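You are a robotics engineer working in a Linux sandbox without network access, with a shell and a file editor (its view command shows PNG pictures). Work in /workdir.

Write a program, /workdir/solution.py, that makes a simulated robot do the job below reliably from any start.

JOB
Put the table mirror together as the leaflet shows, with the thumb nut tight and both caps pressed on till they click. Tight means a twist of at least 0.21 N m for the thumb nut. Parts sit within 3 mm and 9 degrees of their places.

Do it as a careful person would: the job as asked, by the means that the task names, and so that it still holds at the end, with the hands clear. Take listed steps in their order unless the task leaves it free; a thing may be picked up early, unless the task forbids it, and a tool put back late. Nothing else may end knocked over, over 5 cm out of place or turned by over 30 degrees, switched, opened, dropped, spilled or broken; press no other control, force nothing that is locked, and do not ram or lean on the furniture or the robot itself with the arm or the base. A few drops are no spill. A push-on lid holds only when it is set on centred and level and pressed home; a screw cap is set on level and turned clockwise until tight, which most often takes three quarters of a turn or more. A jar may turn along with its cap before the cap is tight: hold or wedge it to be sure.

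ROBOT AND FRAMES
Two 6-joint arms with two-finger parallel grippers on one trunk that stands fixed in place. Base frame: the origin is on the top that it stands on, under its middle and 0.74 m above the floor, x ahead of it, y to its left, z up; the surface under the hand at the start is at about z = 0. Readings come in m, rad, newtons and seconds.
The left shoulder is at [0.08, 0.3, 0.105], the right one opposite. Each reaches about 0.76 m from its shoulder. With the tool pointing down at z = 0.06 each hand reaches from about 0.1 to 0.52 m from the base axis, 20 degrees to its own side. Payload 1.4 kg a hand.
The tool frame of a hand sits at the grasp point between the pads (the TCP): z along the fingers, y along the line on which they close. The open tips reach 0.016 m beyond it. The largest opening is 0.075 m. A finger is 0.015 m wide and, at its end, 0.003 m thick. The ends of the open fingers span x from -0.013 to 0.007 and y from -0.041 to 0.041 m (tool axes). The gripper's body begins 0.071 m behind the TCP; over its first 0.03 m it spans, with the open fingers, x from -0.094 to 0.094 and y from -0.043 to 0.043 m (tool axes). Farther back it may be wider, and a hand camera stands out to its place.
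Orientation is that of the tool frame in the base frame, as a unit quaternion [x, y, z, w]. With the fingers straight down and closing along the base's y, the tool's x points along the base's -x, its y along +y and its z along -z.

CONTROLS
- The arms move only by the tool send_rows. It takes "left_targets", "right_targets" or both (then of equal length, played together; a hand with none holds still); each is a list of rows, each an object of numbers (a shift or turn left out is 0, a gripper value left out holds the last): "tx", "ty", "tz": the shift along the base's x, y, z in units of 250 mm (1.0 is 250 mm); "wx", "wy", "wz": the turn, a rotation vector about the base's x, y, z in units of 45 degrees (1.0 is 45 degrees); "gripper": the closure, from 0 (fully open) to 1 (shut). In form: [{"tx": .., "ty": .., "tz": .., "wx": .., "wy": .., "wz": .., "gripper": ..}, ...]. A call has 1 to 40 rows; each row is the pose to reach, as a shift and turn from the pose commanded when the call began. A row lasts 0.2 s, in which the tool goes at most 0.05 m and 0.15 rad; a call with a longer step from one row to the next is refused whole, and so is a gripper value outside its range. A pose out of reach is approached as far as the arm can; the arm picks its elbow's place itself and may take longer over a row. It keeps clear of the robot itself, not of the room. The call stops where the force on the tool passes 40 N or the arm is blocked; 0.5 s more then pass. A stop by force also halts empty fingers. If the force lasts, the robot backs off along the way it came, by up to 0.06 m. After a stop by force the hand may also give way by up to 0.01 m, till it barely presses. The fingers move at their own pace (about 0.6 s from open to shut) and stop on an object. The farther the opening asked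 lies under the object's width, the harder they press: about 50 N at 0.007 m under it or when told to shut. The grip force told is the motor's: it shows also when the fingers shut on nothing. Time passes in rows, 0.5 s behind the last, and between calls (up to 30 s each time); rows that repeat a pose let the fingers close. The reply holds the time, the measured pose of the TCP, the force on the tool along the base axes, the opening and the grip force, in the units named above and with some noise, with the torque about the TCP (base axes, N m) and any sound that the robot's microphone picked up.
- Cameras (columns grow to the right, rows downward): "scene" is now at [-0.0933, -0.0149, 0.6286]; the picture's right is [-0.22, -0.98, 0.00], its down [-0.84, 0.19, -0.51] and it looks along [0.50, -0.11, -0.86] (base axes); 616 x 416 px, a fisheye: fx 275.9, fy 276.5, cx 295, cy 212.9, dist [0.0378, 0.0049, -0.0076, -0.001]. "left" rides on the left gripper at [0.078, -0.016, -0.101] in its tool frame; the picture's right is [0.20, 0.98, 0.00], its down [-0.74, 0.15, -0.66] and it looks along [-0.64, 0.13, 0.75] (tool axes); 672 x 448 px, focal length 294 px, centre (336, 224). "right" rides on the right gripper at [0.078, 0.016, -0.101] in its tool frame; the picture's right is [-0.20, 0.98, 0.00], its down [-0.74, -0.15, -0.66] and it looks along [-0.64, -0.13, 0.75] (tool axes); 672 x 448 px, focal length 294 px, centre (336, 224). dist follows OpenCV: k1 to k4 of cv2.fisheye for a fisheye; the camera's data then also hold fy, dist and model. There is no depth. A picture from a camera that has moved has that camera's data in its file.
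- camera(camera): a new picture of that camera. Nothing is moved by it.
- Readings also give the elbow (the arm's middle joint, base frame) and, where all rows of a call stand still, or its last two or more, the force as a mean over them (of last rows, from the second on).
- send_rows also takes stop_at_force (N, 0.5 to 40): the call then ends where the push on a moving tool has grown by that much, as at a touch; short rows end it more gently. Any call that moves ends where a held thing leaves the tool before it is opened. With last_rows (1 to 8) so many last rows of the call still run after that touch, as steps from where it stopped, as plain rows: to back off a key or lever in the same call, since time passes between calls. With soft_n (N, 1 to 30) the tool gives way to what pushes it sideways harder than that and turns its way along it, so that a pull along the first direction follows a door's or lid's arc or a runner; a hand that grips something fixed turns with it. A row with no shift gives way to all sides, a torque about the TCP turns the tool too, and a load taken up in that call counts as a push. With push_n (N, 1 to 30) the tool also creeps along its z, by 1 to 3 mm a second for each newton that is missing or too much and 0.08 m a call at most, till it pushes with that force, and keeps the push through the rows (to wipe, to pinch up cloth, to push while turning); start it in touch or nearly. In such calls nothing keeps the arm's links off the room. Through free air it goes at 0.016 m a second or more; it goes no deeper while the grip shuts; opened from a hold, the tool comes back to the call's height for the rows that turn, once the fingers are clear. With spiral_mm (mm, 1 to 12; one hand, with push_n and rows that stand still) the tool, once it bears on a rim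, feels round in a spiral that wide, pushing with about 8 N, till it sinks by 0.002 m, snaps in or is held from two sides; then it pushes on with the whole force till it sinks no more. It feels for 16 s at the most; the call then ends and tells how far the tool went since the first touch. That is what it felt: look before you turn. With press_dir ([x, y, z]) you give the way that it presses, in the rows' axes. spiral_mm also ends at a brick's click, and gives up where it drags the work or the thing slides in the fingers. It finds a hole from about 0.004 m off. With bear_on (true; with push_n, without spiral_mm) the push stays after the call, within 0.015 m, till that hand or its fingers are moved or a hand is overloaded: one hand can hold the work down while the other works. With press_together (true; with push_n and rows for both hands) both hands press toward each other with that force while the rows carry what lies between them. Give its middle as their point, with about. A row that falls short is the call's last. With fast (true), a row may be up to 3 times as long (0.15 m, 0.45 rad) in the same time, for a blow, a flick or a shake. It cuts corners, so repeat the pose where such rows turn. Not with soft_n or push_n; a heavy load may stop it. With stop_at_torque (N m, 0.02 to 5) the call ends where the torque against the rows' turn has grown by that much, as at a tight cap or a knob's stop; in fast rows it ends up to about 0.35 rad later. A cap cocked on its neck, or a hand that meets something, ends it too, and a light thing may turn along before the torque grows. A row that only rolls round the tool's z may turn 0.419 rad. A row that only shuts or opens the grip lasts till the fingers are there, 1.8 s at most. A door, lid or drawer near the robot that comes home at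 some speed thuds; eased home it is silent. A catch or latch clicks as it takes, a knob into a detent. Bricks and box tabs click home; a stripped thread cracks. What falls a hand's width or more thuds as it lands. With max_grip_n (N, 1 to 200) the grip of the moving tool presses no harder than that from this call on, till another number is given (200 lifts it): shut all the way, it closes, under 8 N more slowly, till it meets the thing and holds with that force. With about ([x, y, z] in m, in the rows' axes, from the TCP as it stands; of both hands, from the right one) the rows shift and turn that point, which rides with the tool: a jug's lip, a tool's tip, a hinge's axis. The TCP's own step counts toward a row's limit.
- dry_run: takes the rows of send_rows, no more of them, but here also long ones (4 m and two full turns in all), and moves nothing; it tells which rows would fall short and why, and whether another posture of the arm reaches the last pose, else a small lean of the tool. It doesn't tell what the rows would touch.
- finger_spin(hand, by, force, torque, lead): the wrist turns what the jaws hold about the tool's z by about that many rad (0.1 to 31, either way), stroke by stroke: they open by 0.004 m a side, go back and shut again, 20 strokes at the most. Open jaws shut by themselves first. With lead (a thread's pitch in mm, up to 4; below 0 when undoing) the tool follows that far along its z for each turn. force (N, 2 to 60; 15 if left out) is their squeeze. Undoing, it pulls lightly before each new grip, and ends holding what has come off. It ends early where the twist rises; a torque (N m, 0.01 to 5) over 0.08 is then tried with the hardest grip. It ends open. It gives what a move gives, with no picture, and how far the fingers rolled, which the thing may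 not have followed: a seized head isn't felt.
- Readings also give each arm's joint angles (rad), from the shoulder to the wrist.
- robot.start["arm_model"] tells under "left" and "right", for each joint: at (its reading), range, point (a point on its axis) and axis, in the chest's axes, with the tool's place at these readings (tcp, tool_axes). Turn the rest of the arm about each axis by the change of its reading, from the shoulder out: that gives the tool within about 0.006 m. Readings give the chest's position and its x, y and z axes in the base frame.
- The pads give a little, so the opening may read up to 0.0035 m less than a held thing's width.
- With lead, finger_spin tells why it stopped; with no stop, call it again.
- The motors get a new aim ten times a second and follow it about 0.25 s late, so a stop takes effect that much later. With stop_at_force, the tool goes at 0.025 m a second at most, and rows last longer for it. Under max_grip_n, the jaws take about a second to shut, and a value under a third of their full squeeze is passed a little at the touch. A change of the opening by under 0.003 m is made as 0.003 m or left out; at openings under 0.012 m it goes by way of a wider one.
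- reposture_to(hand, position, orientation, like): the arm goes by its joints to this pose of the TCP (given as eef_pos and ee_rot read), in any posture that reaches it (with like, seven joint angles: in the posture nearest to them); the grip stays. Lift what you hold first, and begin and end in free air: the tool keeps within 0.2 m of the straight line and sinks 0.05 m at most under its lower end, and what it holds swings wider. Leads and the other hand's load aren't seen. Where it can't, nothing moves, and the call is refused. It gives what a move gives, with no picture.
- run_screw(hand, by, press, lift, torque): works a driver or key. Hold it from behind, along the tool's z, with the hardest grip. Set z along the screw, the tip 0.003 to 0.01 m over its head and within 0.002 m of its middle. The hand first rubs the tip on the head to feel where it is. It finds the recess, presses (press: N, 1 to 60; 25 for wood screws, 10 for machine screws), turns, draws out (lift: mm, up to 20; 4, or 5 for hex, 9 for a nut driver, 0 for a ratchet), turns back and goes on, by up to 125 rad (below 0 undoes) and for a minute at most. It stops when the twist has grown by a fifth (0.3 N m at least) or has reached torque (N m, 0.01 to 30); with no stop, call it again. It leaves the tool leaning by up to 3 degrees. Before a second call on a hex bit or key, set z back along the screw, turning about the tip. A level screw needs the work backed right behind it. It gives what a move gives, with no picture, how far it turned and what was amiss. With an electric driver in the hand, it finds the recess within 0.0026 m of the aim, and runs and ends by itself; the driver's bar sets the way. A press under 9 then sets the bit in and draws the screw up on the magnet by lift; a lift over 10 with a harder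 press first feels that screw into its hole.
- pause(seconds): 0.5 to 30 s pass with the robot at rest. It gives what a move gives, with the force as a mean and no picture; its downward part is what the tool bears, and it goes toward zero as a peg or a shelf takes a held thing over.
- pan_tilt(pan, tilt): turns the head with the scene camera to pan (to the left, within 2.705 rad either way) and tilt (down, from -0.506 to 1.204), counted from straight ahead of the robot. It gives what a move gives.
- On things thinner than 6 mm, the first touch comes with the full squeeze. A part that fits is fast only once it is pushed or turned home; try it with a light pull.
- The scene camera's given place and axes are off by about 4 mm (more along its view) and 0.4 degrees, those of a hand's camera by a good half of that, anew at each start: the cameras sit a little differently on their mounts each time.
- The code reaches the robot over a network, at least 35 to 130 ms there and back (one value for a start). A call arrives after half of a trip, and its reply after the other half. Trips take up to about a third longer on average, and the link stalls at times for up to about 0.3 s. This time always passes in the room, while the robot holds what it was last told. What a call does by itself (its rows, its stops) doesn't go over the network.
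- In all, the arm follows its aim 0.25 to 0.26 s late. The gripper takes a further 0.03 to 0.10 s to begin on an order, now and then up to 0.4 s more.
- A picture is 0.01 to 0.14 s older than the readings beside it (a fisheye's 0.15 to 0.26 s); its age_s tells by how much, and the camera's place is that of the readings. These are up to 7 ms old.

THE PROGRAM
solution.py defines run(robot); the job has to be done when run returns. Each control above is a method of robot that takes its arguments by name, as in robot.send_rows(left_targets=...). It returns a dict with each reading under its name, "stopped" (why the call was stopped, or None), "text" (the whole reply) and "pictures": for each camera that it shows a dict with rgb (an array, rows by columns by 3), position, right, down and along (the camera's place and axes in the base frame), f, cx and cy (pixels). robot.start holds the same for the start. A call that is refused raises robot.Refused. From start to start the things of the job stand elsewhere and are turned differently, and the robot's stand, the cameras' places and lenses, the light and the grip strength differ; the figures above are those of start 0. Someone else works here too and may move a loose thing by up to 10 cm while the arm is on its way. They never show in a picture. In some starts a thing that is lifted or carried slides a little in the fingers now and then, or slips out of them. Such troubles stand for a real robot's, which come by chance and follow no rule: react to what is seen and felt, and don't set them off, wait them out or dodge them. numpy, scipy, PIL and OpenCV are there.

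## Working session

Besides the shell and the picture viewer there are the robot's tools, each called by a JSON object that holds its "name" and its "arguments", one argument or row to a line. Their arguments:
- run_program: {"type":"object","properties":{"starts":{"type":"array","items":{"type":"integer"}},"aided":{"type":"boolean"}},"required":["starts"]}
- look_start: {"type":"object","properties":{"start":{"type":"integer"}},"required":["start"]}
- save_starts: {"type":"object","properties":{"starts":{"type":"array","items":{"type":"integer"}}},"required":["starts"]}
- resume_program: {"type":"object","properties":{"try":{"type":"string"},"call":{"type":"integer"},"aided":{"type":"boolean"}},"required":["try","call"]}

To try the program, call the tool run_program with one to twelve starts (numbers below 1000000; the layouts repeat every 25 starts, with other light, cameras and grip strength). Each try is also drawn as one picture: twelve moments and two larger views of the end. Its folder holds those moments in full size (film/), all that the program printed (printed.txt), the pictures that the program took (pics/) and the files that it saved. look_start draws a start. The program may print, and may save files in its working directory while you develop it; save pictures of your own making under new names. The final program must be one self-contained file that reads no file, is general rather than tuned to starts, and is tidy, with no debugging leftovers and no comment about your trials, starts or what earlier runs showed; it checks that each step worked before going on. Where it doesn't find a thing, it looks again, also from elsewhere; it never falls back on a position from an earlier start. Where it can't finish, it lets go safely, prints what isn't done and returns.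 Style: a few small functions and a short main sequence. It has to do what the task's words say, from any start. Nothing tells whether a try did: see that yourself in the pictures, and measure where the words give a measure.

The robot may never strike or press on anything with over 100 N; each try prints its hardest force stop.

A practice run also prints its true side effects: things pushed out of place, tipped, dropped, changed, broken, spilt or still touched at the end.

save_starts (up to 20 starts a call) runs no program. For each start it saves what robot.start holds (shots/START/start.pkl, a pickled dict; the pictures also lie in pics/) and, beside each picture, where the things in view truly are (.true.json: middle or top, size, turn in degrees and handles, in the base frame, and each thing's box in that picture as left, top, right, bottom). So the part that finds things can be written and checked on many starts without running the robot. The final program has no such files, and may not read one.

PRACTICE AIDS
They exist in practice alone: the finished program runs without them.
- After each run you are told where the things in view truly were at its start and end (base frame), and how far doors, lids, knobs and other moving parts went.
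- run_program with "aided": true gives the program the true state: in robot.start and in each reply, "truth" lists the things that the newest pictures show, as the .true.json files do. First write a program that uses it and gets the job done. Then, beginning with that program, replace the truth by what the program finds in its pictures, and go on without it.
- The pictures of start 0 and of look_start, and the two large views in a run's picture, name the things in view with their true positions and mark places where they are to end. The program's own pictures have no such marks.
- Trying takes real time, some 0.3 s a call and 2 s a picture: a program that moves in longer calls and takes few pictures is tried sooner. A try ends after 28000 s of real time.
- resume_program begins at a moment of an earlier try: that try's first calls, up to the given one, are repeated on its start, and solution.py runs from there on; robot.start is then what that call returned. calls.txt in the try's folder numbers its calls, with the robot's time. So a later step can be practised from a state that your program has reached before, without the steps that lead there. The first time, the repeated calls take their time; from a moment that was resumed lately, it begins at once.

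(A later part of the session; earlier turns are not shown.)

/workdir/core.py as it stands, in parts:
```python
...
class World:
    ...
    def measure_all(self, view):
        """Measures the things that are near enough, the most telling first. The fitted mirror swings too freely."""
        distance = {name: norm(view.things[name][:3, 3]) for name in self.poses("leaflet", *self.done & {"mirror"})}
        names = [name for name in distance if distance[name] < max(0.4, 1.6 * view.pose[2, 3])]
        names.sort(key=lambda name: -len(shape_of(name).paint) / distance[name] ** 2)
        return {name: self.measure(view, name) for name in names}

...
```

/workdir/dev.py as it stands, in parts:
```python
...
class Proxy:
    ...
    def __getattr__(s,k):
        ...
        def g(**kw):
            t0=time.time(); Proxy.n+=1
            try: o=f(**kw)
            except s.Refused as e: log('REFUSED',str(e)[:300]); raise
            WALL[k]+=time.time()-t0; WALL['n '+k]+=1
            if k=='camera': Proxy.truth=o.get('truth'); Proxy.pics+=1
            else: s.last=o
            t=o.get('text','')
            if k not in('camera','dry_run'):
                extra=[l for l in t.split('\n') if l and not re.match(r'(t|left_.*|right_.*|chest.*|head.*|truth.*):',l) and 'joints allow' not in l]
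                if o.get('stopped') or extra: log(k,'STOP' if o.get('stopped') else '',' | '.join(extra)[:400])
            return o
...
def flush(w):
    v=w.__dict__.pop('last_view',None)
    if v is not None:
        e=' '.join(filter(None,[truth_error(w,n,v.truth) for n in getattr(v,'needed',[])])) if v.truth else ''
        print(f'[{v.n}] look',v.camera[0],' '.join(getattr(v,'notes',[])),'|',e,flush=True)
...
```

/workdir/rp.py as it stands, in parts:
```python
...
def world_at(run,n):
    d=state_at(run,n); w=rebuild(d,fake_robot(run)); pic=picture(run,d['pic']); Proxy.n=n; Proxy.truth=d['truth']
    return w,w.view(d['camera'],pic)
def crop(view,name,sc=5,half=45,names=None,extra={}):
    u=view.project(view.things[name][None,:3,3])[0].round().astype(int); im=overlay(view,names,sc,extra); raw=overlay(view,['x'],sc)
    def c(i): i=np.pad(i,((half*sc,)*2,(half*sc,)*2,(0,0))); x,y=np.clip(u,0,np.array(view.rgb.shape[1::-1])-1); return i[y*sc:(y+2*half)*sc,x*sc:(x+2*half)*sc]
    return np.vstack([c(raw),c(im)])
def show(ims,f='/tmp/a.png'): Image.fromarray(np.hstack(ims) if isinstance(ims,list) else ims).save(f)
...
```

{"name": "run_program", "arguments": {
  "starts": [126,128,137,104,106,107,108,109]
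}}

```text
start 126: the program ran to its end; ended at 717 s after 473 calls; force stops 0; side effects: none; picture: runs/027_start126/film.png
truly, at the start (base frame, m): mirror foot middle [0.294, -0.17, 0.044], turned -162.0 degrees; cream column middle [0.106, 0.026, 0.025], turned 3.0 degrees; crossbar middle [0.342, 0.057, 0.016], turned -43.0 degrees; forked post middle [0.172, 0.105, 0.059], turned -45.0 degrees; forked post middle [0.218, 0.059, 0.059], turned -45.0 degrees; round mirror middle [0.52, -0.243, 0.08], turned -45.0 degrees; thumb nut middle [0.236, -0.054, 0.008], turned 114.0 degrees; post cap middle [0.126, -0.183, 0.009], turned 119.0 degrees; post cap middle [0.466, -0.1, 0.009], turned -129.0 degrees; leaflet middle [0.561, 0.031, 0.133], turned -46.0 degrees
truly, at the end (base frame, m): mirror foot middle [0.293, -0.169, 0.044], turned -165.0 degrees; cream column middle [0.293, -0.168, 0.041], turned -37.0 degrees; crossbar middle [0.293, -0.168, 0.082], turned -165.0 degrees; forked post middle [0.215, -0.188, 0.127], turned -166.0 degrees; forked post middle [0.37, -0.148, 0.127], turned -166.0 degrees; round mirror middle [0.292, -0.169, 0.162], turned 14.0 degrees; thumb nut middle [0.293, -0.169, 0.083], turned -69.0 degrees; post cap middle [0.126, -0.183, 0.009], turned 119.0 degrees; post cap middle [0.466, -0.1, 0.009], turned -129.0 degrees; leaflet middle [0.561, 0.031, 0.133], turned -46.0 degrees
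1 m and 0.0 rad)
[458] send_rows  right hand out of reach, approached as far as the arm can: row 1 (row 1: the arm would meet the robot's body; short by 0.011 m and 0.0 rad)
[459] look r foo 89/57 cro 90/29 hol 89/90 cap1 88/92 | 
[460] send_rows  right hand out of reach, approached as far as the arm can: row 1 (row 1: the arm would meet the robot's body; short by 0.01 m and 0.0 rad)
[461] send_rows  right hand out of reach, approached as far as the arm can: row 1 (row 1: the arm would meet the robot's body; short by 0.011 m and 0.0 rad)
[462] send_rows  right hand out of reach, approached as far as the arm can: row 1 (row 1: the arm would meet the robot's body; short by 0.011 m and 0.0 rad)
[463] send_rows  right hand out of reach, approached as far as the arm can: row 1 (row 1: the arm would meet the robot's body; short by 0.011 m and 0.0 rad)
[464] send_rows  right hand out of reach, approached as far as the arm can: row 1 (row 1: the arm would meet the robot's body; short by 0.011 m and 0.0 rad)
[465] send_rows  right hand out of reach, approached as far as the arm can: row 1 (row 1: the arm would meet the robot's body; short by 0.01 m and 0.0 rad)
[466] look r foo 91/55 cro 95/27 hol 79/92 cap1 85/94 | 
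[467] send_rows  right hand out of reach, approached as far as the arm can: row 1 (row 1: the arm would meet the robot's body; short by 0.01 m and 0.0 rad)
[468] send_rows  right hand out of reach, approached as far as the arm can: row 1 (row 1: the arm would meet the robot's body; short by 0.011 m and 0.0 rad)
[469] send_rows  right hand out of reach, approached as far as the arm can: row 1 (row 1: the arm would meet the robot's body; short by 0.011 m and 0.0 rad)
[470] send_rows  right hand out of reach, approached as far as the arm can: row 1 (row 1: the arm would meet the robot's body; short by 0.01 m and 0.0 rad)
[471] send_rows  right hand out of reach, approached as far as the arm can: row 1 (row 1: the arm would meet the robot's body; short by 0.01 m and 0.0 rad)
[472] send_rows  right hand out of reach, approached as far as the arm can: row 1 (row 1: the arm would meet the robot's body; short by 0.01 m and 0.0 rad)
[472] TROUBLE the right hand does not get to its place @ _run_module_as_main>_run_code>run>assemble>fit_part>fetch>pick>reach_for>steer
setback: the right hand does not get to its place
not done: cap 1, cap 2
[473] end 911s cpu 51 {'pan_tilt': 1, 'n pan_tilt': 1, 'send_rows': 729, 'n send_rows': 372, 'camera': 100, 'n camera': 100}

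start 128: the program ran to its end; ended at 397 s after 181 calls; force stops 1, the hardest at 40 N; side effects: none; picture: runs/027_start128/film.png
truly, at the start (base frame, m): mirror foot middle [0.345, -0.085, 0.044], turned 178.0 degrees; cream column middle [0.247, -0.16, 0.025], turned 121.0 degrees; crossbar middle [0.082, -0.091, 0.016], turned -117.0 degrees; forked post middle [0.172, 0.105, 0.059], turned -45.0 degrees; forked post middle [0.218, 0.059, 0.059], turned -45.0 degrees; round mirror middle [0.52, -0.243, 0.08], turned -45.0 degrees; thumb nut middle [0.52, -0.142, 0.008], turned -158.0 degrees; post cap middle [0.266, -0.218, 0.009], turned 152.0 degrees; post cap middle [0.307, -0.262, 0.009], turned 76.0 degrees; leaflet middle [0.573, 0.022, 0.133], turned -51.0 degrees
truly, at the end (base frame, m): mirror foot middle [0.187, -0.083, 0.044], turned 61.0 degrees; cream column middle [0.188, -0.083, 0.041], turned 120.0 degrees; crossbar middle [0.187, -0.083, 0.082], turned -119.0 degrees; forked post middle [0.172, 0.105, 0.059], turned -45.0 degrees; forked post middle [0.218, 0.059, 0.059], turned -45.0 degrees; round mirror middle [0.52, -0.243, 0.08], turned -45.0 degrees; thumb nut middle [0.52, -0.142, 0.008], turned -158.0 degrees; post cap middle [0.266, -0.218, 0.009], turned 152.0 degrees; post cap middle [0.307, -0.262, 0.009], turned 76.0 degrees
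14/113 p0.0 !pos1 20/109 p0.1 !nut 13/92 p0.0 !nut 15/94 p0.0 !nut 14/96 p0.0 !nut 7/97 p0.1 | 
[144] look r rac 89/104 mir 85/204 cap2 80/158 cap1 74/112 | 
[147] guess l nut 0.91 [0.37 0.41] up1
[147] look l !nut 21/77 p0.1 !nut 19/76 p0.1 !nut 18/76 p0.1 !nut 18/71 p0.0 | 
[149] guess l nut 1.04 [0.41 0.38] up1
[149] look l !nut 14/93 p0.1 !nut 13/93 p0.1 !nut 12/94 p0.1 !nut 19/84 p0.1 | 
[150] choice left 37 11.4
[152] look l !nut 16/116 p0.0 !nut 16/116 p0.0 !nut 15/127 p0.0 | 
[152] TROUBLE the nut is not where it should be @ _run_module_as_main>_run_code>run>assemble>fit_part>fetch>pick>reach_for>look
setback: the nut is not where it should be
[152] CHECKPOINT nut 344s
[153] look s foo 79/81 rac 75/120 !cro 49/139 p0.9 hol 86/85 pos2 73/40 pos1 77/39 mir 80/84 cap2 77/41 !cap1 64/34 p0.5 | 
[156] look r rac 79/124 foo 84/234 cro 85/142 mir 68/73 cap1 87/128 cap2 86/115 col 76/80 | 
[159] guess l nut 0.91 [0.47 0.29] up1
[159] look l !nut 14/88 p0.0 !nut 10/88 p0.0 !nut 14/87 p0.0 !nut 4/88 p0.1 | 
[161] guess l nut 0.9 [0.39 0.39] up1
[161] look l !nut 13/91 p0.0 !nut 14/89 p0.0 !nut 11/93 p0.0 !nut 12/77 p0.0 | 
[163] guess l nut 0.98 [0.35 0.44] up1
[163] look l !nut 10/80 p0.0 !nut 9/81 p0.0 !nut 9/84 p0.0 !nut 14/86 p0.0 | 
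[165] guess l nut 0.99 [0.37 0.42] up1
[165] look l !nut 4/91 p0.0 !nut 7/92 p0.0 !nut 11/90 p0.0 !nut 14/85 p0.0 | 
[167] guess l nut 0.89 [0.31 0.47] up1
[167] look l !nut 21/69 p0.0 !nut 21/70 p0.0 !nut 22/69 p0.0 !nut 13/80 p0.0 | 
[169] guess l nut 1.02 [0.3 0.5] up1
[169] look l !nut 4/85 p0.0 !nut 5/86 p0.0 !nut 5/85 p0.0 !nut 13/86 p0.0 | 
[171] look l pos2 69/86 !pos1 5/86 p0.0 | 
[173] look l  | 
[175] look l  | 
[177] look l  | 
[178] choice left 39 11.3
[180] look l !nut 13/111 p0.0 !nut 13/112 p0.0 !nut 14/107 p0.0 | 
[180] TROUBLE the nut is not where it should be @ _run_module_as_main>_run_code>run>assemble>fit_part>fetch>pick>reach_for>look
setback: the nut is not where it should be
[181] send_rows STOP stops so far: 1, the hardest at 40 N | stopped in row 7 (left hand): the force on the tool passed its limit at 40 N (the readings are from after the stop); the commanded pose is now the measured one
[181] TROUBLE the left arm was stopped @ _run_module_as_main>_run_code>run>park>travel>follow>send>command
setback: the left arm was stopped
not done: nut, post 1, post 2, mirror, cap 1, cap 2
[181] end 415s cpu 81 {'pan_tilt': 1, 'n pan_tilt': 1, 'send_rows': 230, 'n send_rows': 107, 'camera': 64, 'n camera': 73}

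start 137: the program ran to its end; ended at 736 s after 390 calls; force stops 0; side effects: none; picture: runs/027_start137/film.png
truly, at the start (base frame, m): mirror foot middle [0.433, -0.322, 0.044], turned 78.0 degrees; cream column middle [0.122, -0.021, 0.025], turned 166.0 degrees; crossbar middle [0.386, 0.059, 0.016], turned -62.0 degrees; forked post middle [0.243, 0.105, 0.059], turned -45.0 degrees; forked post middle [0.289, 0.059, 0.059], turned -45.0 degrees; round mirror middle [0.591, -0.243, 0.08], turned -45.0 degrees; thumb nut middle [0.63, -0.192, 0.008], turned -99.0 degrees; post cap middle [0.457, -0.163, 0.009], turned 144.0 degrees; post cap middle [0.313, -0.084, 0.009], turned 10.0 degrees; leaflet middle [0.577, 0.097, 0.133], turned -45.0 degrees
truly, at the end (base frame, m): mirror foot middle [0.161, -0.092, 0.044], turned 55.0 degrees; cream column middle [0.162, -0.092, 0.041], turned -144.0 degrees; crossbar middle [0.161, -0.092, 0.082], turned -123.0 degrees; forked post middle [0.117, -0.159, 0.127], turned -123.0 degrees; forked post middle [0.205, -0.025, 0.127], turned -123.0 degrees; round mirror middle [0.162, -0.091, 0.162], turned 57.0 degrees; thumb nut middle [0.161, -0.092, 0.083], turned -90.0 degrees; post cap middle [0.116, -0.16, 0.179], turned 146.0 degrees; post cap middle [0.206, -0.024, 0.179], turned -33.0 degrees; leaflet middle [0.577, 0.097, 0.133], turned -45.0 degrees
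cap2 79/30 | 
[319] choice right 1 2.7
[321] look r foo 75/191 cro 85/77 pos1 86/18 hol 73/116 !col 55/132 p0.7 cap1 90/157 !nut 49/40 p0.7 | 
[323] look r foo 91/148 cro 89/37 hol 84/126 cap1 85/173 col 91/65 | 
[325] look r foo 92/142 cro 85/36 hol 85/124 cap1 83/184 col 94/47 | 
[325] steered right [-0.3 -0.8 0.1 0.3 -0.1 -0.2] 3 calls
[325] at cap 1 pitch 22 roll 0 up -0.9
[328] look r foo 82/168 cro 91/56 pos1 94/64 hol 79/69 cap1 88/117 col 93/102 | 
[328] in hand cap 1 [0.2 -0.0 -0.4 0.1 0.6 0.0] w21.8
[330] look r cro 99/14 pos1 85/114 cap1 90/118 hol 89/113 cap2 92/105 | 
[333] look r cro 99/21 pos1 99/57 hol 83/116 cap1 86/66 cap2 93/89 | 
[337] steered cap 1 [-0.5 1.2 0.4 0.1 0.5 -0.0] 8 calls
[341] lowered cap 1 [0.6 0.5 1.9 0.5 0.0 -0.4]
[344] look r pos1 99/74 hol 85/125 cap1 85/151 cap2 92/84 | 
[344] released cap 1 post 1 [0.1 -0.1 0.3 0.1 -0.2 -0.1]
[344] choice right 8 0.9
[346] look r pos1 95/98 hol 88/111 cap1 84/122 cap2 91/103 | 
[348] look r cro 95/13 pos1 99/107 hol 89/119 cap1 84/99 cap2 92/85 | 
[348] steered right [0.1 0.8 -0.6 0.0 -0.1 0.2] 3 calls
[352] send_rows  heard: snap
done: cap 1
[354] CHECKPOINT cap 2 887s
[355] look s foo 91/64 !cro 64/102 p0.9 pos2 73/55 !rac 67/49 p0.9 hol 70/98 col 99/18 cap1 73/53 | 
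[355] choice right 2 2.9
[357] look r rac 96/115 hol 80/16 cap2 86/147 | 
[359] look r rac 96/153 cap2 84/169 | 
[360] steered right [-1.7 -0.6 1.2 0.1 -0.3 -0.2] 2 calls
[360] at cap 2 pitch 30 roll 0 up -0.9
[363] look r rac 96/104 cap2 90/121 | 
[363] in hand cap 2 [1.2 -0.0 -1.6 0.1 0.5 0.1] w21.8
[365] look r pos2 94/108 foo 99/114 cro 90/197 cap2 83/123 col 79/37 !nut 48/32 p0.5 | 
[367] look r pos2 96/91 foo 98/141 cro 85/123 cap2 78/123 col 75/40 !nut 70/33 p0.4 | 
[368] steered cap 2 [-0.6 0.8 -0.1 -0.0 -0.0 0.1] 4 calls
[372] lowered cap 2 [0.9 0.9 1.9 1.2 0.6 0.0]
[375] look r pos2 88/126 foo 96/140 cro 84/121 pos1 85/64 cap2 82/154 col 73/31 !nut 67/26 p0.5 cap1 79/30 | 
[375] released cap 2 post 2 [1.1 0.4 -0.1 -0.1 0.7 0.4]
[375] choice right 16 1.0
[377] look r pos2 95/112 foo 98/34 cro 81/58 pos1 73/48 cap2 80/184 col 87/15 !nut 69/35 p0.4 cap1 87/31 | 
[379] look r pos2 97/162 foo 99/59 cro 84/103 !pos1 67/29 p0.8 cap2 74/177 col 86/26 nut 77/34 cap1 77/32 | 
[379] steered right [-0.1 -0.1 0.9 0.0 0.2 -0.0] 3 calls
[386] send_rows  heard: snap
done: cap 2
the mirror is assembled
[390] end 959s cpu 62 {'pan_tilt': 0, 'n pan_tilt': 1, 'send_rows': 759, 'n send_rows': 290, 'camera': 107, 'n camera': 99}

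start 104: the program ran to its end; ended at 853 s after 430 calls; force stops 3, the hardest at 44 N; side effects: none; picture: runs/027_start104/film.png
truly, at the start (base frame, m): mirror foot middle [0.234, -0.112, 0.044], turned 78.0 degrees; cream column middle [0.345, -0.104, 0.025], turned 134.0 degrees; crossbar middle [0.207, 0.216, 0.016], turned -30.0 degrees; forked post middle [0.396, 0.253, 0.059], turned -90.0 degrees; forked post middle [0.396, 0.187, 0.059], turned -90.0 degrees; round mirror middle [0.396, -0.24, 0.08], turned -90.0 degrees; thumb nut middle [0.336, -0.35, 0.008], turned -13.0 degrees; post cap middle [0.23, 0.0, 0.009], turned -173.0 degrees; post cap middle [0.405, 0.114, 0.009], turned -20.0 degrees; leaflet middle [0.611, -0.103, 0.133], turned -84.0 degrees
truly, at the end (base frame, m): mirror foot middle [0.14, 0.01, 0.044], turned 28.0 degrees; crossbar middle [0.14, 0.011, 0.082], turned 28.0 degrees; forked post middle [0.211, 0.048, 0.127], turned -152.0 degrees; forked post middle [0.069, -0.026, 0.127], turned -153.0 degrees; round mirror middle [0.14, 0.011, 0.162], turned -152.0 degrees; thumb nut middle [0.14, 0.01, 0.083], turned 2.0 degrees; post cap middle [0.164, 0.222, 0.011], turned 149.0 degrees; leaflet middle [0.611, -0.103, 0.133], turned -84.0 degrees
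.2
[406] send_rows  stops so far: 1, the hardest at 44 N
[407] look l hol 93/22 cap1 80/142 | 
[408] send_rows  stops so far: 1, the hardest at 44 N
[409] look l !cap1 56/139 p0.4 cap1 64/136 | 
[410] send_rows  stops so far: 1, the hardest at 44 N
[411] send_rows  stops so far: 1, the hardest at 44 N
[412] send_rows  stops so far: 1, the hardest at 44 N
[413] send_rows STOP stops so far: 2, the hardest at 44 N | stopped in row 3 (left hand): the force on the tool passed its limit at 43 N (the readings are from after the stop); the commanded pose is now the measured one
[413] TROUBLE the left arm was stopped @ _main>_run_code>run>assemble>fit_part>fetch>pick>reach_for>steer>glide>follow>send>command
setback: the left arm was stopped
[413] CHECKPOINT cap 1 1092s
[414] look s foo 96/61 rac 85/163 !pos1 61/39 p0.9 cro 67/108 !pos2 49/36 p0.8 hol 73/84 cap1 78/39 | 
[414] choice left 57 11.2
[415] send_rows  stops so far: 2, the hardest at 44 N
[416] look l foo 82/56 hol 99/78 cap1 74/84 | 
[417] send_rows  stops so far: 2, the hardest at 44 N
[418] look l !cap1 31/134 p0.6 !cap1 60/130 p0.6 !cap1 59/131 p0.6 | 
[418] TROUBLE the cap 1 is not where it should be @ _run_module_as_main>_run_code>run>assemble>fit_part>fetch>pick>reach_for>steer>look
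setback: the cap 1 is not where it should be
[418] CHECKPOINT cap 1 1099s
[419] look s foo 95/62 rac 84/164 !pos1 57/40 p0.9 cro 69/107 !pos2 43/35 p0.9 hol 72/86 !cap1 69/39 p0.7 | 
[420] send_rows  stops so far: 2, the hardest at 44 N
[421] look l hol 92/99 cap1 88/103 cap1 89/104 | 
[421] choice left 39 11.2
[422] send_rows  stops so far: 2, the hardest at 44 N
[423] look l hol 86/25 cap1 80/137 | 
[424] send_rows  stops so far: 2, the hardest at 44 N
[425] look l cap1 68/138 | 
[426] send_rows  stops so far: 2, the hardest at 44 N
[427] send_rows  stops so far: 2, the hardest at 44 N
[428] send_rows  stops so far: 2, the hardest at 44 N
[429] send_rows STOP stops so far: 3, the hardest at 44 N | stopped in row 3 (left hand): the force on the tool passed its limit at 41 N (the readings are from after the stop); the commanded pose is now the measured one
[429] TROUBLE the left arm was stopped @ _main>_run_code>run>assemble>fit_part>fetch>pick>reach_for>steer>glide>follow>send>command
setback: the left arm was stopped
[430] send_rows  stops so far: 3, the hardest at 44 N
not done: cap 1, cap 2
[430] end 1116s cpu 69 {'pan_tilt': 1, 'n pan_tilt': 1, 'send_rows': 912, 'n send_rows': 314, 'camera': 106, 'n camera': 115}

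start 106: the program ran to its end; ended at 470 s after 165 calls; force stops 0; side effects: none; picture: runs/027_start106/film.png
truly, at the start (base frame, m): mirror foot middle [0.359, -0.219, 0.044], turned 103.0 degrees; cream column middle [0.124, 0.075, 0.025], turned -166.0 degrees; crossbar middle [0.365, -0.007, 0.016], turned 47.0 degrees; forked post middle [0.243, 0.105, 0.059], turned -45.0 degrees; forked post middle [0.289, 0.059, 0.059], turned -45.0 degrees; round mirror middle [0.591, -0.243, 0.08], turned -45.0 degrees; thumb nut middle [0.156, -0.117, 0.008], turned -104.0 degrees; post cap middle [0.503, -0.135, 0.009], turned -48.0 degrees; leaflet middle [0.632, 0.044, 0.133], turned -49.0 degrees
truly, at the end (base frame, m): mirror foot middle [0.134, -0.022, 0.044], turned -120.0 degrees; cream column middle [0.142, 0.062, 0.013], turned 106.0 degrees; crossbar middle [0.365, -0.007, 0.016], turned 47.0 degrees; forked post middle [0.243, 0.105, 0.059], turned -45.0 degrees; forked post middle [0.289, 0.059, 0.059], turned -45.0 degrees; round mirror middle [0.591, -0.243, 0.08], turned -45.0 degrees; thumb nut middle [0.156, -0.117, 0.008], turned -104.0 degrees; post cap middle [0.503, -0.135, 0.009], turned -48.0 degrees; post cap middle [0.575, -0.47, 0.009], turned -60.0 degrees
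 75/31 !cap1 71/27 p0.6 | 
[132] guess r column 0.41 [ 0.03 -0.54] up1
[132] look r  | 
[133] guess s column 0.75 [0.15 0.06] up1
[133] look s foo 85/110 rac 67/116 hol 85/79 !pos2 63/40 p0.9 !pos1 63/36 p1.0 cro 83/120 mir 81/78 nut 77/31 cap1 73/27 | 
[136] look l  | 
[137] guess s column 0.74 [0.15 0.06] up1
[137] look s foo 85/110 rac 67/116 hol 86/79 !pos2 62/40 p0.9 !pos1 61/37 p0.9 cro 85/120 mir 80/79 nut 78/31 !cap1 71/27 p0.6 | 
[140] look r rac 91/106 mir 91/98 | 
[141] guess s column 0.75 [0.15 0.06] up1
[141] look s foo 85/110 rac 68/86 hol 84/78 !pos2 57/40 p0.9 pos1 77/36 cro 83/119 !mir 67/46 p0.9 nut 81/31 cap1 81/27 | 
[143] look r  | 
[144] guess s column 0.71 [0.15 0.06] up1
[144] look s foo 86/110 rac 69/116 hol 84/78 !pos2 53/40 p0.9 !pos1 69/36 p1.0 cro 86/119 mir 78/79 nut 74/31 !cap1 66/27 p0.6 | 
[147] guess l column 0.56 [0.31 0.02] up1
[147] look l !foo 18/210 p0.7 !hol 39/137 p0.6 !pos2 24/130 p0.6 !pos1 13/157 p0.5 !cro 10/100 p0.2 | 
[148] guess s column 0.75 [0.15 0.06] up1
[148] look s foo 86/110 !rac 58/89 p0.7 hol 79/53 !pos2 54/40 p0.9 mir 79/79 nut 77/31 | 
[151] guess r crossbar 0.69 [ 0.35 -0.03] up1
[151] look r !cro 56/134 p0.8 hol 89/56 pos1 66/74 cap1 99/14 !nut 64/47 p0.6 !cro 55/133 p0.8 !cro 60/134 p0.8 | 
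[152] guess s crossbar 0.64 [ 0.37 -0.01] up1
[152] guess s column 0.74 [0.15 0.06] up1
[152] look s foo 87/110 hol 83/78 !pos2 53/40 p0.9 !pos1 64/37 p1.0 mir 70/42 nut 73/31 | 
[154] guess r crossbar 0.42 [ 0.37 -0.01] up1
[154] look r foo 94/135 hol 91/127 pos2 75/180 pos1 79/143 nut 77/91 | 
[155] guess s crossbar 0.93 [ 0.37 -0.01] up1
[155] guess s column 0.74 [0.15 0.06] up1
[155] look s foo 86/110 hol 84/78 !pos2 62/40 p0.9 !pos1 64/37 p1.0 mir 96/31 nut 73/31 cro 82/119 | 
[157] look r rac 93/73 cro 90/101 mir 97/103 pos1 85/135 cap1 80/103 | 
[158] guess s column 0.74 [0.15 0.06] up1
[158] look s foo 86/110 rac 66/69 hol 84/78 !pos2 59/40 p0.9 !pos1 67/37 p1.0 cro 82/118 mir 73/30 nut 75/31 !cap1 62/27 p0.6 | 
[161] look l  | 
[162] guess s column 0.75 [0.15 0.06] up1
[162] look s foo 86/110 !rac 64/116 p0.7 hol 81/78 !pos2 59/40 p0.9 !pos1 65/36 p1.0 cro 85/118 mir 81/79 nut 77/31 !cap1 70/27 p0.6 | 
[164] TROUBLE not found: column @ _run_module_as_main>_run_code>run>assemble>search
setback: not found: column
not done: column, crossbar, nut, post 1, post 2, mirror, cap 1, cap 2
[165] end 448s cpu 94 {'pan_tilt': 1, 'n pan_tilt': 1, 'send_rows': 241, 'n send_rows': 92, 'camera': 80, 'n camera': 72}

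start 107: the program ran to its end; ended at 979 s after 453 calls; force stops 0; side effects: none; picture: runs/027_start107/film.png
truly, at the start (base frame, m): mirror foot middle [0.398, -0.094, 0.044], turned 121.0 degrees; cream column middle [0.263, -0.176, 0.025], turned -90.0 degrees; crossbar middle [0.259, 0.267, 0.016], turned -93.0 degrees; forked post middle [0.396, 0.153, 0.059], turned -90.0 degrees; forked post middle [0.396, 0.087, 0.059], turned -90.0 degrees; round mirror middle [0.396, -0.34, 0.08], turned -90.0 degrees; thumb nut middle [0.269, -0.363, 0.008], turned -44.0 degrees; post cap middle [0.249, -0.007, 0.009], turned -54.0 degrees; leaflet middle [0.609, -0.101, 0.133], turned -88.0 degrees
truly, at the end (base frame, m): mirror foot middle [0.147, -0.036, 0.044], turned -97.0 degrees; cream column middle [0.148, -0.036, 0.041], turned -61.0 degrees; crossbar middle [0.147, -0.036, 0.082], turned -98.0 degrees; forked post middle [0.157, 0.043, 0.127], turned -97.0 degrees; forked post middle [0.136, -0.116, 0.127], turned -98.0 degrees; round mirror middle [0.147, -0.037, 0.162], turned 83.0 degrees; thumb nut middle [0.147, -0.036, 0.083], turned -44.0 degrees; post cap middle [0.157, 0.04, 0.181], turned 82.0 degrees; post cap middle [0.136, -0.116, 0.179], turned -97.0 degrees; leaflet middle [0.609, -0.101, 0.133], turned -88.0 degrees
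26 0.06] up1
[409] look s foo 79/64 rac 79/158 cro 81/92 !pos2 5/26 p0.7 hol 80/90 cap1 74/47 | 
[410] TROUBLE not found: cap 2 @ _run_module_as_main>_run_code>run>assemble>search
setback: not found: cap 2
[410] CHECKPOINT cap 2 1078s
[412] look s foo 79/64 rac 84/139 cro 80/92 !pos2 10/26 p0.7 hol 80/90 col 86/15 cap1 71/47 !cap2 55/40 p0.9 | 
[413] look l hol 74/126 | 
[414] look r rac 87/132 | 
[416] look r foo 92/151 pos1 75/76 cro 92/106 !pos2 4/42 p0.9 cap1 89/95 col 87/50 !cap2 66/51 p0.9 nut 94/37 !cap2 65/45 p0.9 !cap2 61/50 p0.9 | 
[418] look r !foo 63/147 p0.9 hol 91/112 | 
[419] guess s cap 2 0.8 [0.26 0.06] up1
[419] look s foo 81/64 rac 84/132 cro 81/92 !pos2 10/26 p0.7 hol 78/89 !cap1 66/47 p0.8 cap2 75/29 | 
[421] guess r cap 2 0.6 [ 0.1  -0.02] up0
[421] look r !pos2 4/73 p0.3 foo 88/155 cro 86/131 pos1 97/57 hol 91/73 col 82/27 nut 74/49 !cap2 0/95 p0.0 !cap2 0/83 p0.0 !cap2 0/83 p0.0 !cap2 4/82 p0.0 | 
[424] look l hol 88/106 | 
[425] guess s cap 2 0.55 [0.26 0.06] up1
[425] look s foo 82/64 rac 85/139 cro 81/92 !pos2 10/26 p0.7 hol 81/89 cap1 72/47 | 
[428] look r rac 89/126 | 
[429] guess s cap 2 0.56 [0.26 0.06] up1
[429] look s foo 82/64 rac 83/119 cro 80/92 !pos2 5/26 p0.7 hol 80/89 cap1 71/47 | 
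[432] look l  | 
[433] guess s cap 2 0.51 [0.26 0.06] up1
[433] look s foo 83/64 rac 85/138 cro 81/92 !pos2 10/26 p0.7 hol 79/89 cap1 72/47 | 
[436] look r foo 84/153 pos1 88/74 cro 88/76 !pos2 4/47 p0.9 col 89/55 | 
[437] guess s cap 2 0.56 [0.26 0.06] up1
[437] look s foo 80/64 rac 82/63 cro 80/92 !pos2 10/26 p0.7 hol 82/89 !cap1 65/47 p0.8 | 
[439] look r  | 
[440] guess s cap 2 0.51 [0.26 0.06] up1
[440] look s foo 78/64 rac 80/157 cro 82/92 !pos2 5/26 p0.7 hol 78/90 cap1 69/47 | 
[442] look r rac 80/119 | 
[443] guess s cap 2 0.56 [0.26 0.06] up1
[443] look s foo 79/64 rac 79/158 cro 79/92 !pos2 5/26 p0.7 hol 78/90 cap1 69/47 | 
[446] guess l cap 2 0.54 [-0.03  0.56] up1
[446] look l  | 
[447] guess s cap 2 0.51 [0.26 0.06] up1
[447] look s foo 79/64 rac 85/138 cro 78/93 !pos2 7/26 p0.7 hol 79/90 !cap1 66/47 p0.8 | 
[450] look r foo 80/122 hol 90/107 | 
[451] guess s cap 2 0.52 [0.26 0.06] up1
[451] look s foo 81/64 !rac 28/36 p1.0 cro 76/94 !pos2 10/26 p0.7 hol 77/89 !cap1 68/47 p0.8 | 
[452] TROUBLE not found: cap 2 @ _run_module_as_main>_run_code>run>assemble>search
setback: not found: cap 2
not done: cap 2
[453] end 1193s cpu 107 {'pan_tilt': 1, 'n pan_tilt': 1, 'send_rows': 922, 'n send_rows': 314, 'camera': 129, 'n camera': 138}

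start 108: the program crashed; ended at 1157 s after 552 calls; force stops 1, the hardest at 40 N; side effects: tm post0 on the floor; tm post1 is still touched; picture: runs/027_start108/film.png
truly, at the start (base frame, m): mirror foot middle [0.338, -0.06, 0.044], turned -169.0 degrees; cream column middle [0.23, -0.288, 0.025], turned -72.0 degrees; crossbar middle [0.164, 0.098, 0.016], turned -100.0 degrees; forked post middle [0.396, 0.153, 0.059], turned -90.0 degrees; forked post middle [0.396, 0.087, 0.059], turned -90.0 degrees; round mirror middle [0.396, -0.34, 0.08], turned -90.0 degrees; thumb nut middle [0.296, -0.324, 0.008], turned 47.0 degrees; post cap middle [0.462, -0.029, 0.009], turned -143.0 degrees; post cap middle [0.319, -0.225, 0.009], turned -97.0 degrees; leaflet middle [0.623, -0.089, 0.133], turned -88.0 degrees
truly, at the end (base frame, m): mirror foot middle [0.25, -0.297, 0.044], turned -92.0 degrees; cream column middle [0.251, -0.297, 0.041], turned -134.0 degrees; crossbar middle [0.25, -0.297, 0.082], turned 88.0 degrees; forked post middle [0.232, -0.295, 0.254], turned -90.0 degrees; round mirror middle [0.396, -0.34, 0.08], turned -90.0 degrees; thumb nut middle [0.25, -0.297, 0.083], turned 151.0 degrees; post cap middle [0.462, -0.029, 0.009], turned -143.0 degrees; post cap middle [0.319, -0.225, 0.009], turned -97.0 degrees
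fit_part>insert>steer>look
setback: the foot is not where it should be
[501] CHECKPOINT post 2 1362s
[502] look s !foo 0/96 p0.0 rac 91/24 !pos1 2/46 p0.0 !cro 0/158 p0.0 hol 76/91 !nut 22/38 p0.0 !cap2 69/33 p0.6 | 
[503] send_rows  stops so far: 1, the hardest at 40 N
[504] send_rows  stops so far: 1, the hardest at 40 N
[505] look l  | 
[506] send_rows  stops so far: 1, the hardest at 40 N
[507] look l hol 86/72 | 
[508] send_rows  stops so far: 1, the hardest at 40 N
[509] look l  | 
[510] send_rows  stops so far: 1, the hardest at 40 N
[511] look l  | 
[512] send_rows  stops so far: 1, the hardest at 40 N
[513] look l  | 
[514] send_rows  stops so far: 1, the hardest at 40 N
[515] look l  | 
[516] send_rows  stops so far: 1, the hardest at 40 N
[517] look l hol 79/101 | 
[518] send_rows  stops so far: 1, the hardest at 40 N
[519] look l  | 
[520] send_rows  stops so far: 1, the hardest at 40 N
[521] look l  | 
[522] send_rows  stops so far: 1, the hardest at 40 N
[523] look l  | 
[524] send_rows  stops so far: 1, the hardest at 40 N
[525] look l hol 81/125 | 
[526] send_rows  stops so far: 1, the hardest at 40 N
[527] send_rows  stops so far: 1, the hardest at 40 N
[528] send_rows  stops so far: 1, the hardest at 40 N
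[529] look r pos2 75/134 !foo 19/84 p0.0 !cro 12/139 p0.0 rac 93/56 !pos1 13/141 p0.3 !col 6/71 p0.0 !nut 15/131 p0.0 !cap1 26/107 p0.9 !foo 31/75 p0.0 !foo 21/132 p0.0 | 
[529] TROUBLE the foot is not where it should be @ _run_module_as_main>_run_code>run>assemble>fit_part>insert>steer>look
setback: the foot is not where it should be
[529] CHECKPOINT post 2 1429s
[530] look s !foo 0/96 p0.0 rac 94/22 !pos1 2/46 p0.0 !cro 0/157 p0.0 hol 76/91 !nut 7/38 p0.0 !cap2 66/33 p0.6 | 
[531] send_rows  stops so far: 1, the hardest at 40 N
[532] send_rows  stops so far: 1, the hardest at 40 N
[533] look l  | 
[534] send_rows  stops so far: 1, the hardest at 40 N
[535] look l  | 
[536] send_rows  stops so far: 1, the hardest at 40 N
[537] look l hol 91/123 | 
[538] send_rows  stops so far: 1, the hardest at 40 N
[539] look l  | 
[540] send_rows  stops so far: 1, the hardest at 40 N
[541] look l  | 
[542] send_rows  stops so far: 1, the hardest at 40 N
[543] look l  | 
[544] send_rows  stops so far: 1, the hardest at 40 N
[545] look l  | 
[546] send_rows  stops so far: 1, the hardest at 40 N
[547] look l  | 
[548] send_rows  stops so far: 1, the hardest at 40 N
[549] look l hol 84/72 | 
[550] send_rows  stops so far: 1, the hardest at 40 N
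WATCHDOG

start 109: the program ran to its end; ended at 1028 s after 508 calls; force stops 0; side effects: none; picture: runs/027_start109/film.png
truly, at the start (base frame, m): mirror foot middle [0.249, -0.12, 0.044], turned 123.0 degrees; cream column middle [0.105, 0.017, 0.025], turned -8.0 degrees; crossbar middle [0.296, 0.386, 0.016], turned 28.0 degrees; forked post middle [0.396, 0.253, 0.059], turned -90.0 degrees; forked post middle [0.396, 0.187, 0.059], turned -90.0 degrees; round mirror middle [0.396, -0.24, 0.08], turned -90.0 degrees; thumb nut middle [0.348, 0.005, 0.008], turned 11.0 degrees; post cap middle [0.232, -0.307, 0.009], turned 48.0 degrees; leaflet middle [0.61, 0.018, 0.133], turned -92.0 degrees
truly, at the end (base frame, m): mirror foot middle [0.127, -0.075, 0.044], turned -110.0 degrees; cream column middle [0.127, -0.075, 0.041], turned 8.0 degrees; crossbar middle [0.126, -0.075, 0.082], turned -109.0 degrees; forked post middle [0.1, -0.15, 0.127], turned -109.0 degrees; forked post middle [0.153, 0.001, 0.127], turned -109.0 degrees; round mirror middle [0.126, -0.075, 0.162], turned -110.0 degrees; thumb nut middle [0.127, -0.075, 0.083], turned 5.0 degrees; post cap middle [0.1, -0.15, 0.179], turned 71.0 degrees; post cap middle [0.153, 0.001, 0.179], turned 71.0 degrees
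 steered cap 1 [0.2 -0.3 1.3 -0.1 0.1 -0.1] 12 calls
[414] lowered cap 1 [0.6 2.1 1.7 1.6 -0.5 0.3]
[417] look r pos1 94/177 foo 94/149 cro 88/129 pos2 79/78 cap1 74/148 col 72/33 nut 75/29 | 
[417] released cap 1 post 1 [-1.1 1.0 0.5 0.1 -1.1 0.1]
[417] choice right 14 0.9
[419] look r pos1 90/182 foo 99/103 cro 87/177 pos2 91/93 cap1 78/157 col 82/39 nut 73/33 | 
[421] look r pos1 77/144 foo 98/121 cro 94/230 pos2 87/76 cap1 80/159 col 72/41 nut 79/34 | 
[421] steered right [-0.8 0.1 -0.8 -0.2 0.0 0.2] 3 calls
[425] send_rows  heard: snap
done: cap 1
[427] CHECKPOINT cap 2 1224s
[428] look s foo 93/64 rac 83/93 cro 69/95 !pos2 60/33 p0.9 hol 66/88 !cap1 67/56 p0.7 !cap2 67/32 p0.5 | 
[430] look r rac 71/99 cap2 82/99 | 
[430] choice right 1 2.8
[432] look r !rac 55/52 p0.8 cap2 88/141 | 
[434] look r rac 83/29 cap2 87/161 | 
[436] look r rac 77/30 cap2 78/161 | 
[436] steered right [-0.3 -1.2 -0.8 0.4 -0.1 -0.0] 3 calls
[436] at cap 2 pitch 22 roll 0 up -0.9
[439] look r rac 78/30 cap2 80/109 | 
[439] in hand cap 2 [1.1 0.0 0.1 0.1 1.0 -0.3] w21.8
[441] look r pos2 89/115 cap2 78/109 | 
[445] look r cro 94/28 pos2 78/54 cap2 78/55 | 
[446] steered cap 2 [0.3 0.5 -1.5 -0.6 -0.1 -0.2] 6 calls
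[449] lowered cap 2 [-2.2 2.5 9.0 2.1 0.6 0.8]
[450] send_rows  the right tool went since the first touch: [-0.0003, 0.0008, 0.0004]
[451] look r pos2 97/164 cap2 70/42 | 
[453] look r cro 92/15 pos2 91/173 cap2 72/44 | 
[460] look r pos2 83/122 cap2 80/57 | 
[463] look r !pos2 11/59 p0.8 cap2 79/65 pos2 94/57 | 
[466] steered cap 2 [0.3 -0.4 0.2 -0.0 -0.0 -0.2] 14 calls
[470] lowered cap 2 [-1.1 2.7 6.7 2.2 0.2 0.5]
[471] send_rows  the right tool went since the first touch: [-0.0002, 0.0012, 0.0003]
[472] look r pos2 96/76 cap2 81/44 | 
[474] look r cro 99/17 pos2 89/102 cap2 80/44 | 
[481] look r cro 80/28 !pos2 0/52 p0.9 cap2 80/58 pos2 99/51 | 
[487] look r cro 73/26 !pos2 4/27 p0.9 cap2 88/54 pos2 99/57 | 
[490] steered cap 2 [0.5 0.9 -1.0 -0.3 -0.0 0.0] 17 calls
[494] lowered cap 2 [-0.8 3.3 0.7 0.9 0.0 -0.3]
[497] look r pos2 87/90 cap2 91/134 | 
[497] released cap 2 post 2 [-2.9 0.2 -1.2 0.6 -0.5 -0.1]
[497] choice right 10 0.9
[499] look r pos2 90/95 cap2 79/104 | 
[501] look r cro 96/14 pos2 92/111 cap2 67/71 | 
[501] steered right [-0.1 0.5 -0.1 0.1 -0.2 0.2] 3 calls
[504] send_rows  heard: snap
done: cap 2
the mirror is assembled
[508] end 1422s cpu 69 {'pan_tilt': 0, 'n pan_tilt': 1, 'send_rows': 1205, 'n send_rows': 382, 'camera': 115, 'n camera': 125}
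```

```bash
cd /workdir; pkill -f 'seq 1 40'; sed -n '31,50p' /tmp/mon.txt; sed -i "s/and 'joints allow' not in l/and 'joints allow' not in l and 'stops so far' not in l/" dev.py; cat > lg.sh <<'E'
#!/bin/sh
# lg.sh RUN from to : log lines by call number
awk -v a=$2 -v b=$3 '{ if (match($0,/^\[[0-9]+\]/)) n=substr($0,2,RLENGTH-2)+0; if (n>=a && n<=b && $0 !~ /send_rows  stops so far[^|]*$/) print }' runs/$1/printed.txt | sed 's/@ .*assemble>/@ /' | cut -c1-${4:-190}
E
chmod +x lg.sh; ./lg.sh 027_start128 0 150 | grep -v '^\[[0-9]*\] \(steered\|at \|in hand\|lowered\)' | head -90
```

```text
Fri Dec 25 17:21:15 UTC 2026
Mem:            3984        1218        2480          13         509        2766
USER       PID %CPU %MEM    VSZ   RSS TTY      STAT START   TIME COMMAND
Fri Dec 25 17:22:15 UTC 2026
Mem:            3984        1389        2256          13         563        2595
USER       PID %CPU %MEM    VSZ   RSS TTY      STAT START   TIME COMMAND
[9] look l hant 91/180 | 
[17] look r hant 92/187 | 
[17] CHECKPOINT foot 17s
[18] guess s leaflet 1.21 [0.57 0.02] up1
[18] guess s foot 1.1 [ 0.35 -0.09] up1
[18] guess s rack 0.73 [ 0.52 -0.24] up1
[18] guess s holder 0.94 [0.2  0.08] up1
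[18] guess s crossbar 1.02 [ 0.09 -0.09] up1
[18] guess s column 1.24 [ 0.25 -0.16] up1
[18] guess s cap 1 1.04 [ 0.31 -0.26] up1
[18] guess s cap 2 1.0 [ 0.27 -0.22] up1
[18] guess s nut 1.16 [ 0.52 -0.15] up1
[18] look s foo 85/90 rac 81/120 hol 86/87 !cro 45/138 p0.9 col 81/38 cap1 71/36 cap2 72/42 | 
[19] look l  | 
[20] look r !foo 11/178 p0.0 | 
[22] look r foo 84/116 hol 87/41 pos1 84/70 mir 89/31 col 94/116 cap2 87/134 cap1 87/105 | 
[24] look r foo 99/59 rac 74/109 mir 81/124 nut 74/78 | 
[26] look r cro 69/105 foo 80/73 hol 84/112 pos2 72/126 pos1 76/145 col 77/83 cap2 82/59 cap1 72/60 | 
[26] site [200.0 -80.0 0.0 -0.0 -0.0 -120.0]
[26] choice right 21 1.5
[29] look r foo 98/191 hol 88/88 !pos1 62/82 p0.9 cro 89/158 !pos2 18/41 p0.7 col 78/160 cap2 84/88 | 
[31] look r foo 89/183 hol 66/128 cro 98/107 col 84/115 cap2 96/78 | 
[34] look r foo 83/180 hol 68/125 cro 96/109 col 82/112 cap2 90/103 | 
[37] look r foo 90/183 cro 91/169 col 81/200 cap2 83/144 | 
[39] look r foo 93/186 cro 72/31 hol 94/119 pos1 80/135 !col 54/125 p0.9 cap2 83/105 cap1 89/95 | 
[41] look r foo 97/183 !cro 34/37 p0.5 hol 92/122 pos1 82/139 !col 62/162 p0.9 cap2 82/116 cap1 88/104 | 
[48] look r foo 97/142 cro 85/70 hol 89/99 pos1 71/105 pos2 88/112 col 76/134 cap2 76/103 cap1 86/104 | 
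[48] released foot None [1.1 -0.1 0.0 0.0 -0.0 0.8]
done: foot
[48] CHECKPOINT column 124s
[49] look s foo 73/79 !cro 51/134 p0.9 hol 87/86 pos2 75/40 pos1 81/38 !cap2 59/41 p0.5 !cap1 69/34 p0.5 | 
[51] look r mir 89/76 col 92/50 cap2 79/118 cap1 88/102 | 
[51] choice right 1 1.3
[53] look r foo 97/79 hol 90/44 col 80/174 cap2 81/124 cap1 75/106 | 
[55] look r foo 88/137 rac 92/106 col 81/213 hol 86/82 pos1 86/106 cap2 91/94 mir 89/103 cap1 90/173 | 
[58] look r foo 81/152 rac 81/150 col 95/126 hol 91/89 pos1 84/109 pos2 90/36 cap2 87/156 mir 96/85 cap1 89/158 !nut 60/45 p0.2 | 
[60] look r foo 99/112 cro 83/24 col 80/127 hol 78/115 pos1 82/123 pos2 88/133 cap2 85/155 cap1 80/79 | 
[63] look r foo 99/112 !cro 60/32 p0.7 !col 62/126 p0.9 hol 84/108 pos1 80/135 pos2 87/74 cap2 87/166 cap1 75/54 !col 61/126 p0.9 !col 62/128 p0.9 !col 61/127 p0.9 | 
[71] send_rows STOP the right tool went since the first touch: [-0.0001, 0.0012, -0.0568] | stopped in row 3 (right hand): it sank and bears again, or is held from two sides; the commanded p
[72] look r foo 90/149 cro 81/45 hol 86/128 pos1 80/93 col 90/109 pos2 82/115 cap2 91/106 | 
[75] look r foo 95/143 !cro 56/58 p0.7 hol 83/105 pos1 69/51 pos2 77/88 col 88/154 cap2 74/141 cap1 82/78 | 
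[75] released column foot [-0.3 0.3 0.4 0.0 0.1 1.4]
done: column
[75] CHECKPOINT crossbar 174s
[76] look s foo 78/85 !cro 54/135 p0.9 hol 79/89 pos2 72/40 pos1 76/37 mir 99/28 !cap1 63/34 p0.5 | 
[78] look r rac 87/92 mir 95/65 cap2 89/111 cap1 79/131 nut 78/94 | 
[78] choice right 1 1.2
[80] look r cro 83/185 foo 64/239 hol 79/74 !pos1 37/90 p0.8 pos2 77/51 !col 57/67 p0.4 | 
[82] look r cro 69/142 foo 71/212 hol 75/126 col 89/66 | 
[86] look r cro 87/80 !foo 57/214 p0.9 hol 92/40 col 73/120 | 
[88] look r cro 73/85 foo 98/156 hol 83/73 pos1 71/35 pos2 88/131 col 92/43 cap2 87/48 | 
[90] look r cro 70/83 foo 98/178 hol 83/76 !pos1 61/26 p0.9 pos2 84/143 col 93/57 cap2 85/74 | 
[98] look r cro 80/174 foo 98/243 hol 84/84 pos2 83/87 col 84/46 cap2 89/79 | 
[98] released crossbar foot [-0.2 -0.0 0.8 1.5 -0.4 -0.9]
done: crossbar
[98] CHECKPOINT nut 215s
[99] look s foo 76/68 !cro 55/118 p0.9 hol 81/89 pos2 71/40 pos1 71/38 | 
[99] choice right 0 3.9
[99] choice right 22 11.1
[101] look r rac 86/104 !nut 34/90 p0.1 !nut 31/92 p0.1 !nut 32/93 p0.1 | 
[101] TROUBLE the nut is not where it should be @ fit_part>fetch>pick>reach_for>look
setback: the nut is not where it should be
[101] CHECKPOINT nut 221s
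[102] look s foo 78/80 rac 73/74 !cro 58/137 p0.9 hol 84/89 pos2 73/40 pos1 76/38 cap2 72/41 !cap1 53/34 p0.5 | 
[104] look r foo 98/45 !rac 56/99 p0.7 !mir 31/80 p1.0 !cap2 50/94 p0.6 !cap1 59/83 p0.5 !nut 26/60 p0.5 cap1 69/84 | 
[106] look r !rac 54/52 p0.9 mir 95/29 foo 91/117 cro 94/106 cap1 81/128 cap2 83/128 nut 66/91 | 
[106] choice right 0 3.9
[106] choice right 22 11.1
[108] look r rac 86/105 !nut 32/91 p0.1 !nut 29/91 p0.1 !nut 33/90 p0.1 | 
[108] TROUBLE the nut is not where it should be @ fit_part>fetch>pick>reach_for>look
setback: the nut is not where it should be
[108] CHECKPOINT nut 238s
[109] look s foo 78/81 rac 76/74 !cro 53/138 p0.9 hol 83/89 pos2 74/40 pos1 73/38 cap2 72/41 !cap1 63/34 p0.5 | 
[111] look r rac 91/120 mir 91/38 !cap2 61/116 p0.6 cap1 82/119 !nut 65/73 p0.6 | 
[113] look r rac 87/29 nut 87/113 | 
[113] choice right 0 3.8
[113] choice right 25 11.1
[115] look r rac 84/71 !nut 29/98 p0.1 !nut 27/98 p0.1 !nut 30/98 p0.1 | 
[115] TROUBLE the nut is not where it should be @ fit_part>fetch>pick>reach_for>look
setback: the nut is not where it should be
[115] CHECKPOINT nut 252s
[116] look s foo 78/81 rac 74/77 !cro 53/139 p0.9 hol 84/86 pos2 73/40 pos1 76/38 cap2 77/41 !cap1 65/34 p0.5 | 
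[118] guess r nut 0.92 [ 0.53 -0.14] up1
[118] look r rac 91/174 mir 85/128 cap1 84/107 cap2 77/128 !nut 57/76 p0.7 !nut 58/77 p0.7 !nut 64/79 p0.7 !nut 60/79 p0.7 | 
[120] look r rac 74/27 mir 99/17 foo 67/135 cro 80/68 nut 84/98 | 
[120] choice right 0 4.0
[120] choice right 25 11.1
[122] look r rac 87/135 !nut 30/99 p0.1 !nut 26/99 p0.1 !nut 27/98 p0.1 | 
[122] TROUBLE the nut is not where it should be @ fit_part>fetch>pick>reach_for>look
setback: the nut is not where it should be
```

```bash
cd /workdir && cat > t_c.py <<'E'
"""t_c.py RUN name n n n ... : crops after measuring"""
from rp import *
run,name=sys.argv[1:3]; ims=[]
for n in map(int,sys.argv[3:]):
    w,v=world_at(run,n); w.measure_all(v); flush(w)
    ims.append(crop(v,name,sc=3,half=55))
show(ims)
E
python t_c.py 027_start128 nut 101 104 106 113 118
```

```text
[101] look r rac 86/104 !nut 34/90 p0.1 | 
[104] look r foo 98/45 !rac 56/99 p0.7 !mir 31/80 p1.0 !cap2 50/94 p0.6 !cap1 59/83 p0.5 !nut 26/60 p0.5 | 
[106] look r !rac 54/52 p0.9 mir 95/29 foo 91/117 cro 94/106 cap1 81/128 cap2 83/128 nut 66/91 | 
[113] look r rac 87/29 nut 87/113 | 
[118] look r rac 91/174 mir 85/128 cap1 84/107 cap2 77/128 !nut 57/76 p0.7 | 
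```

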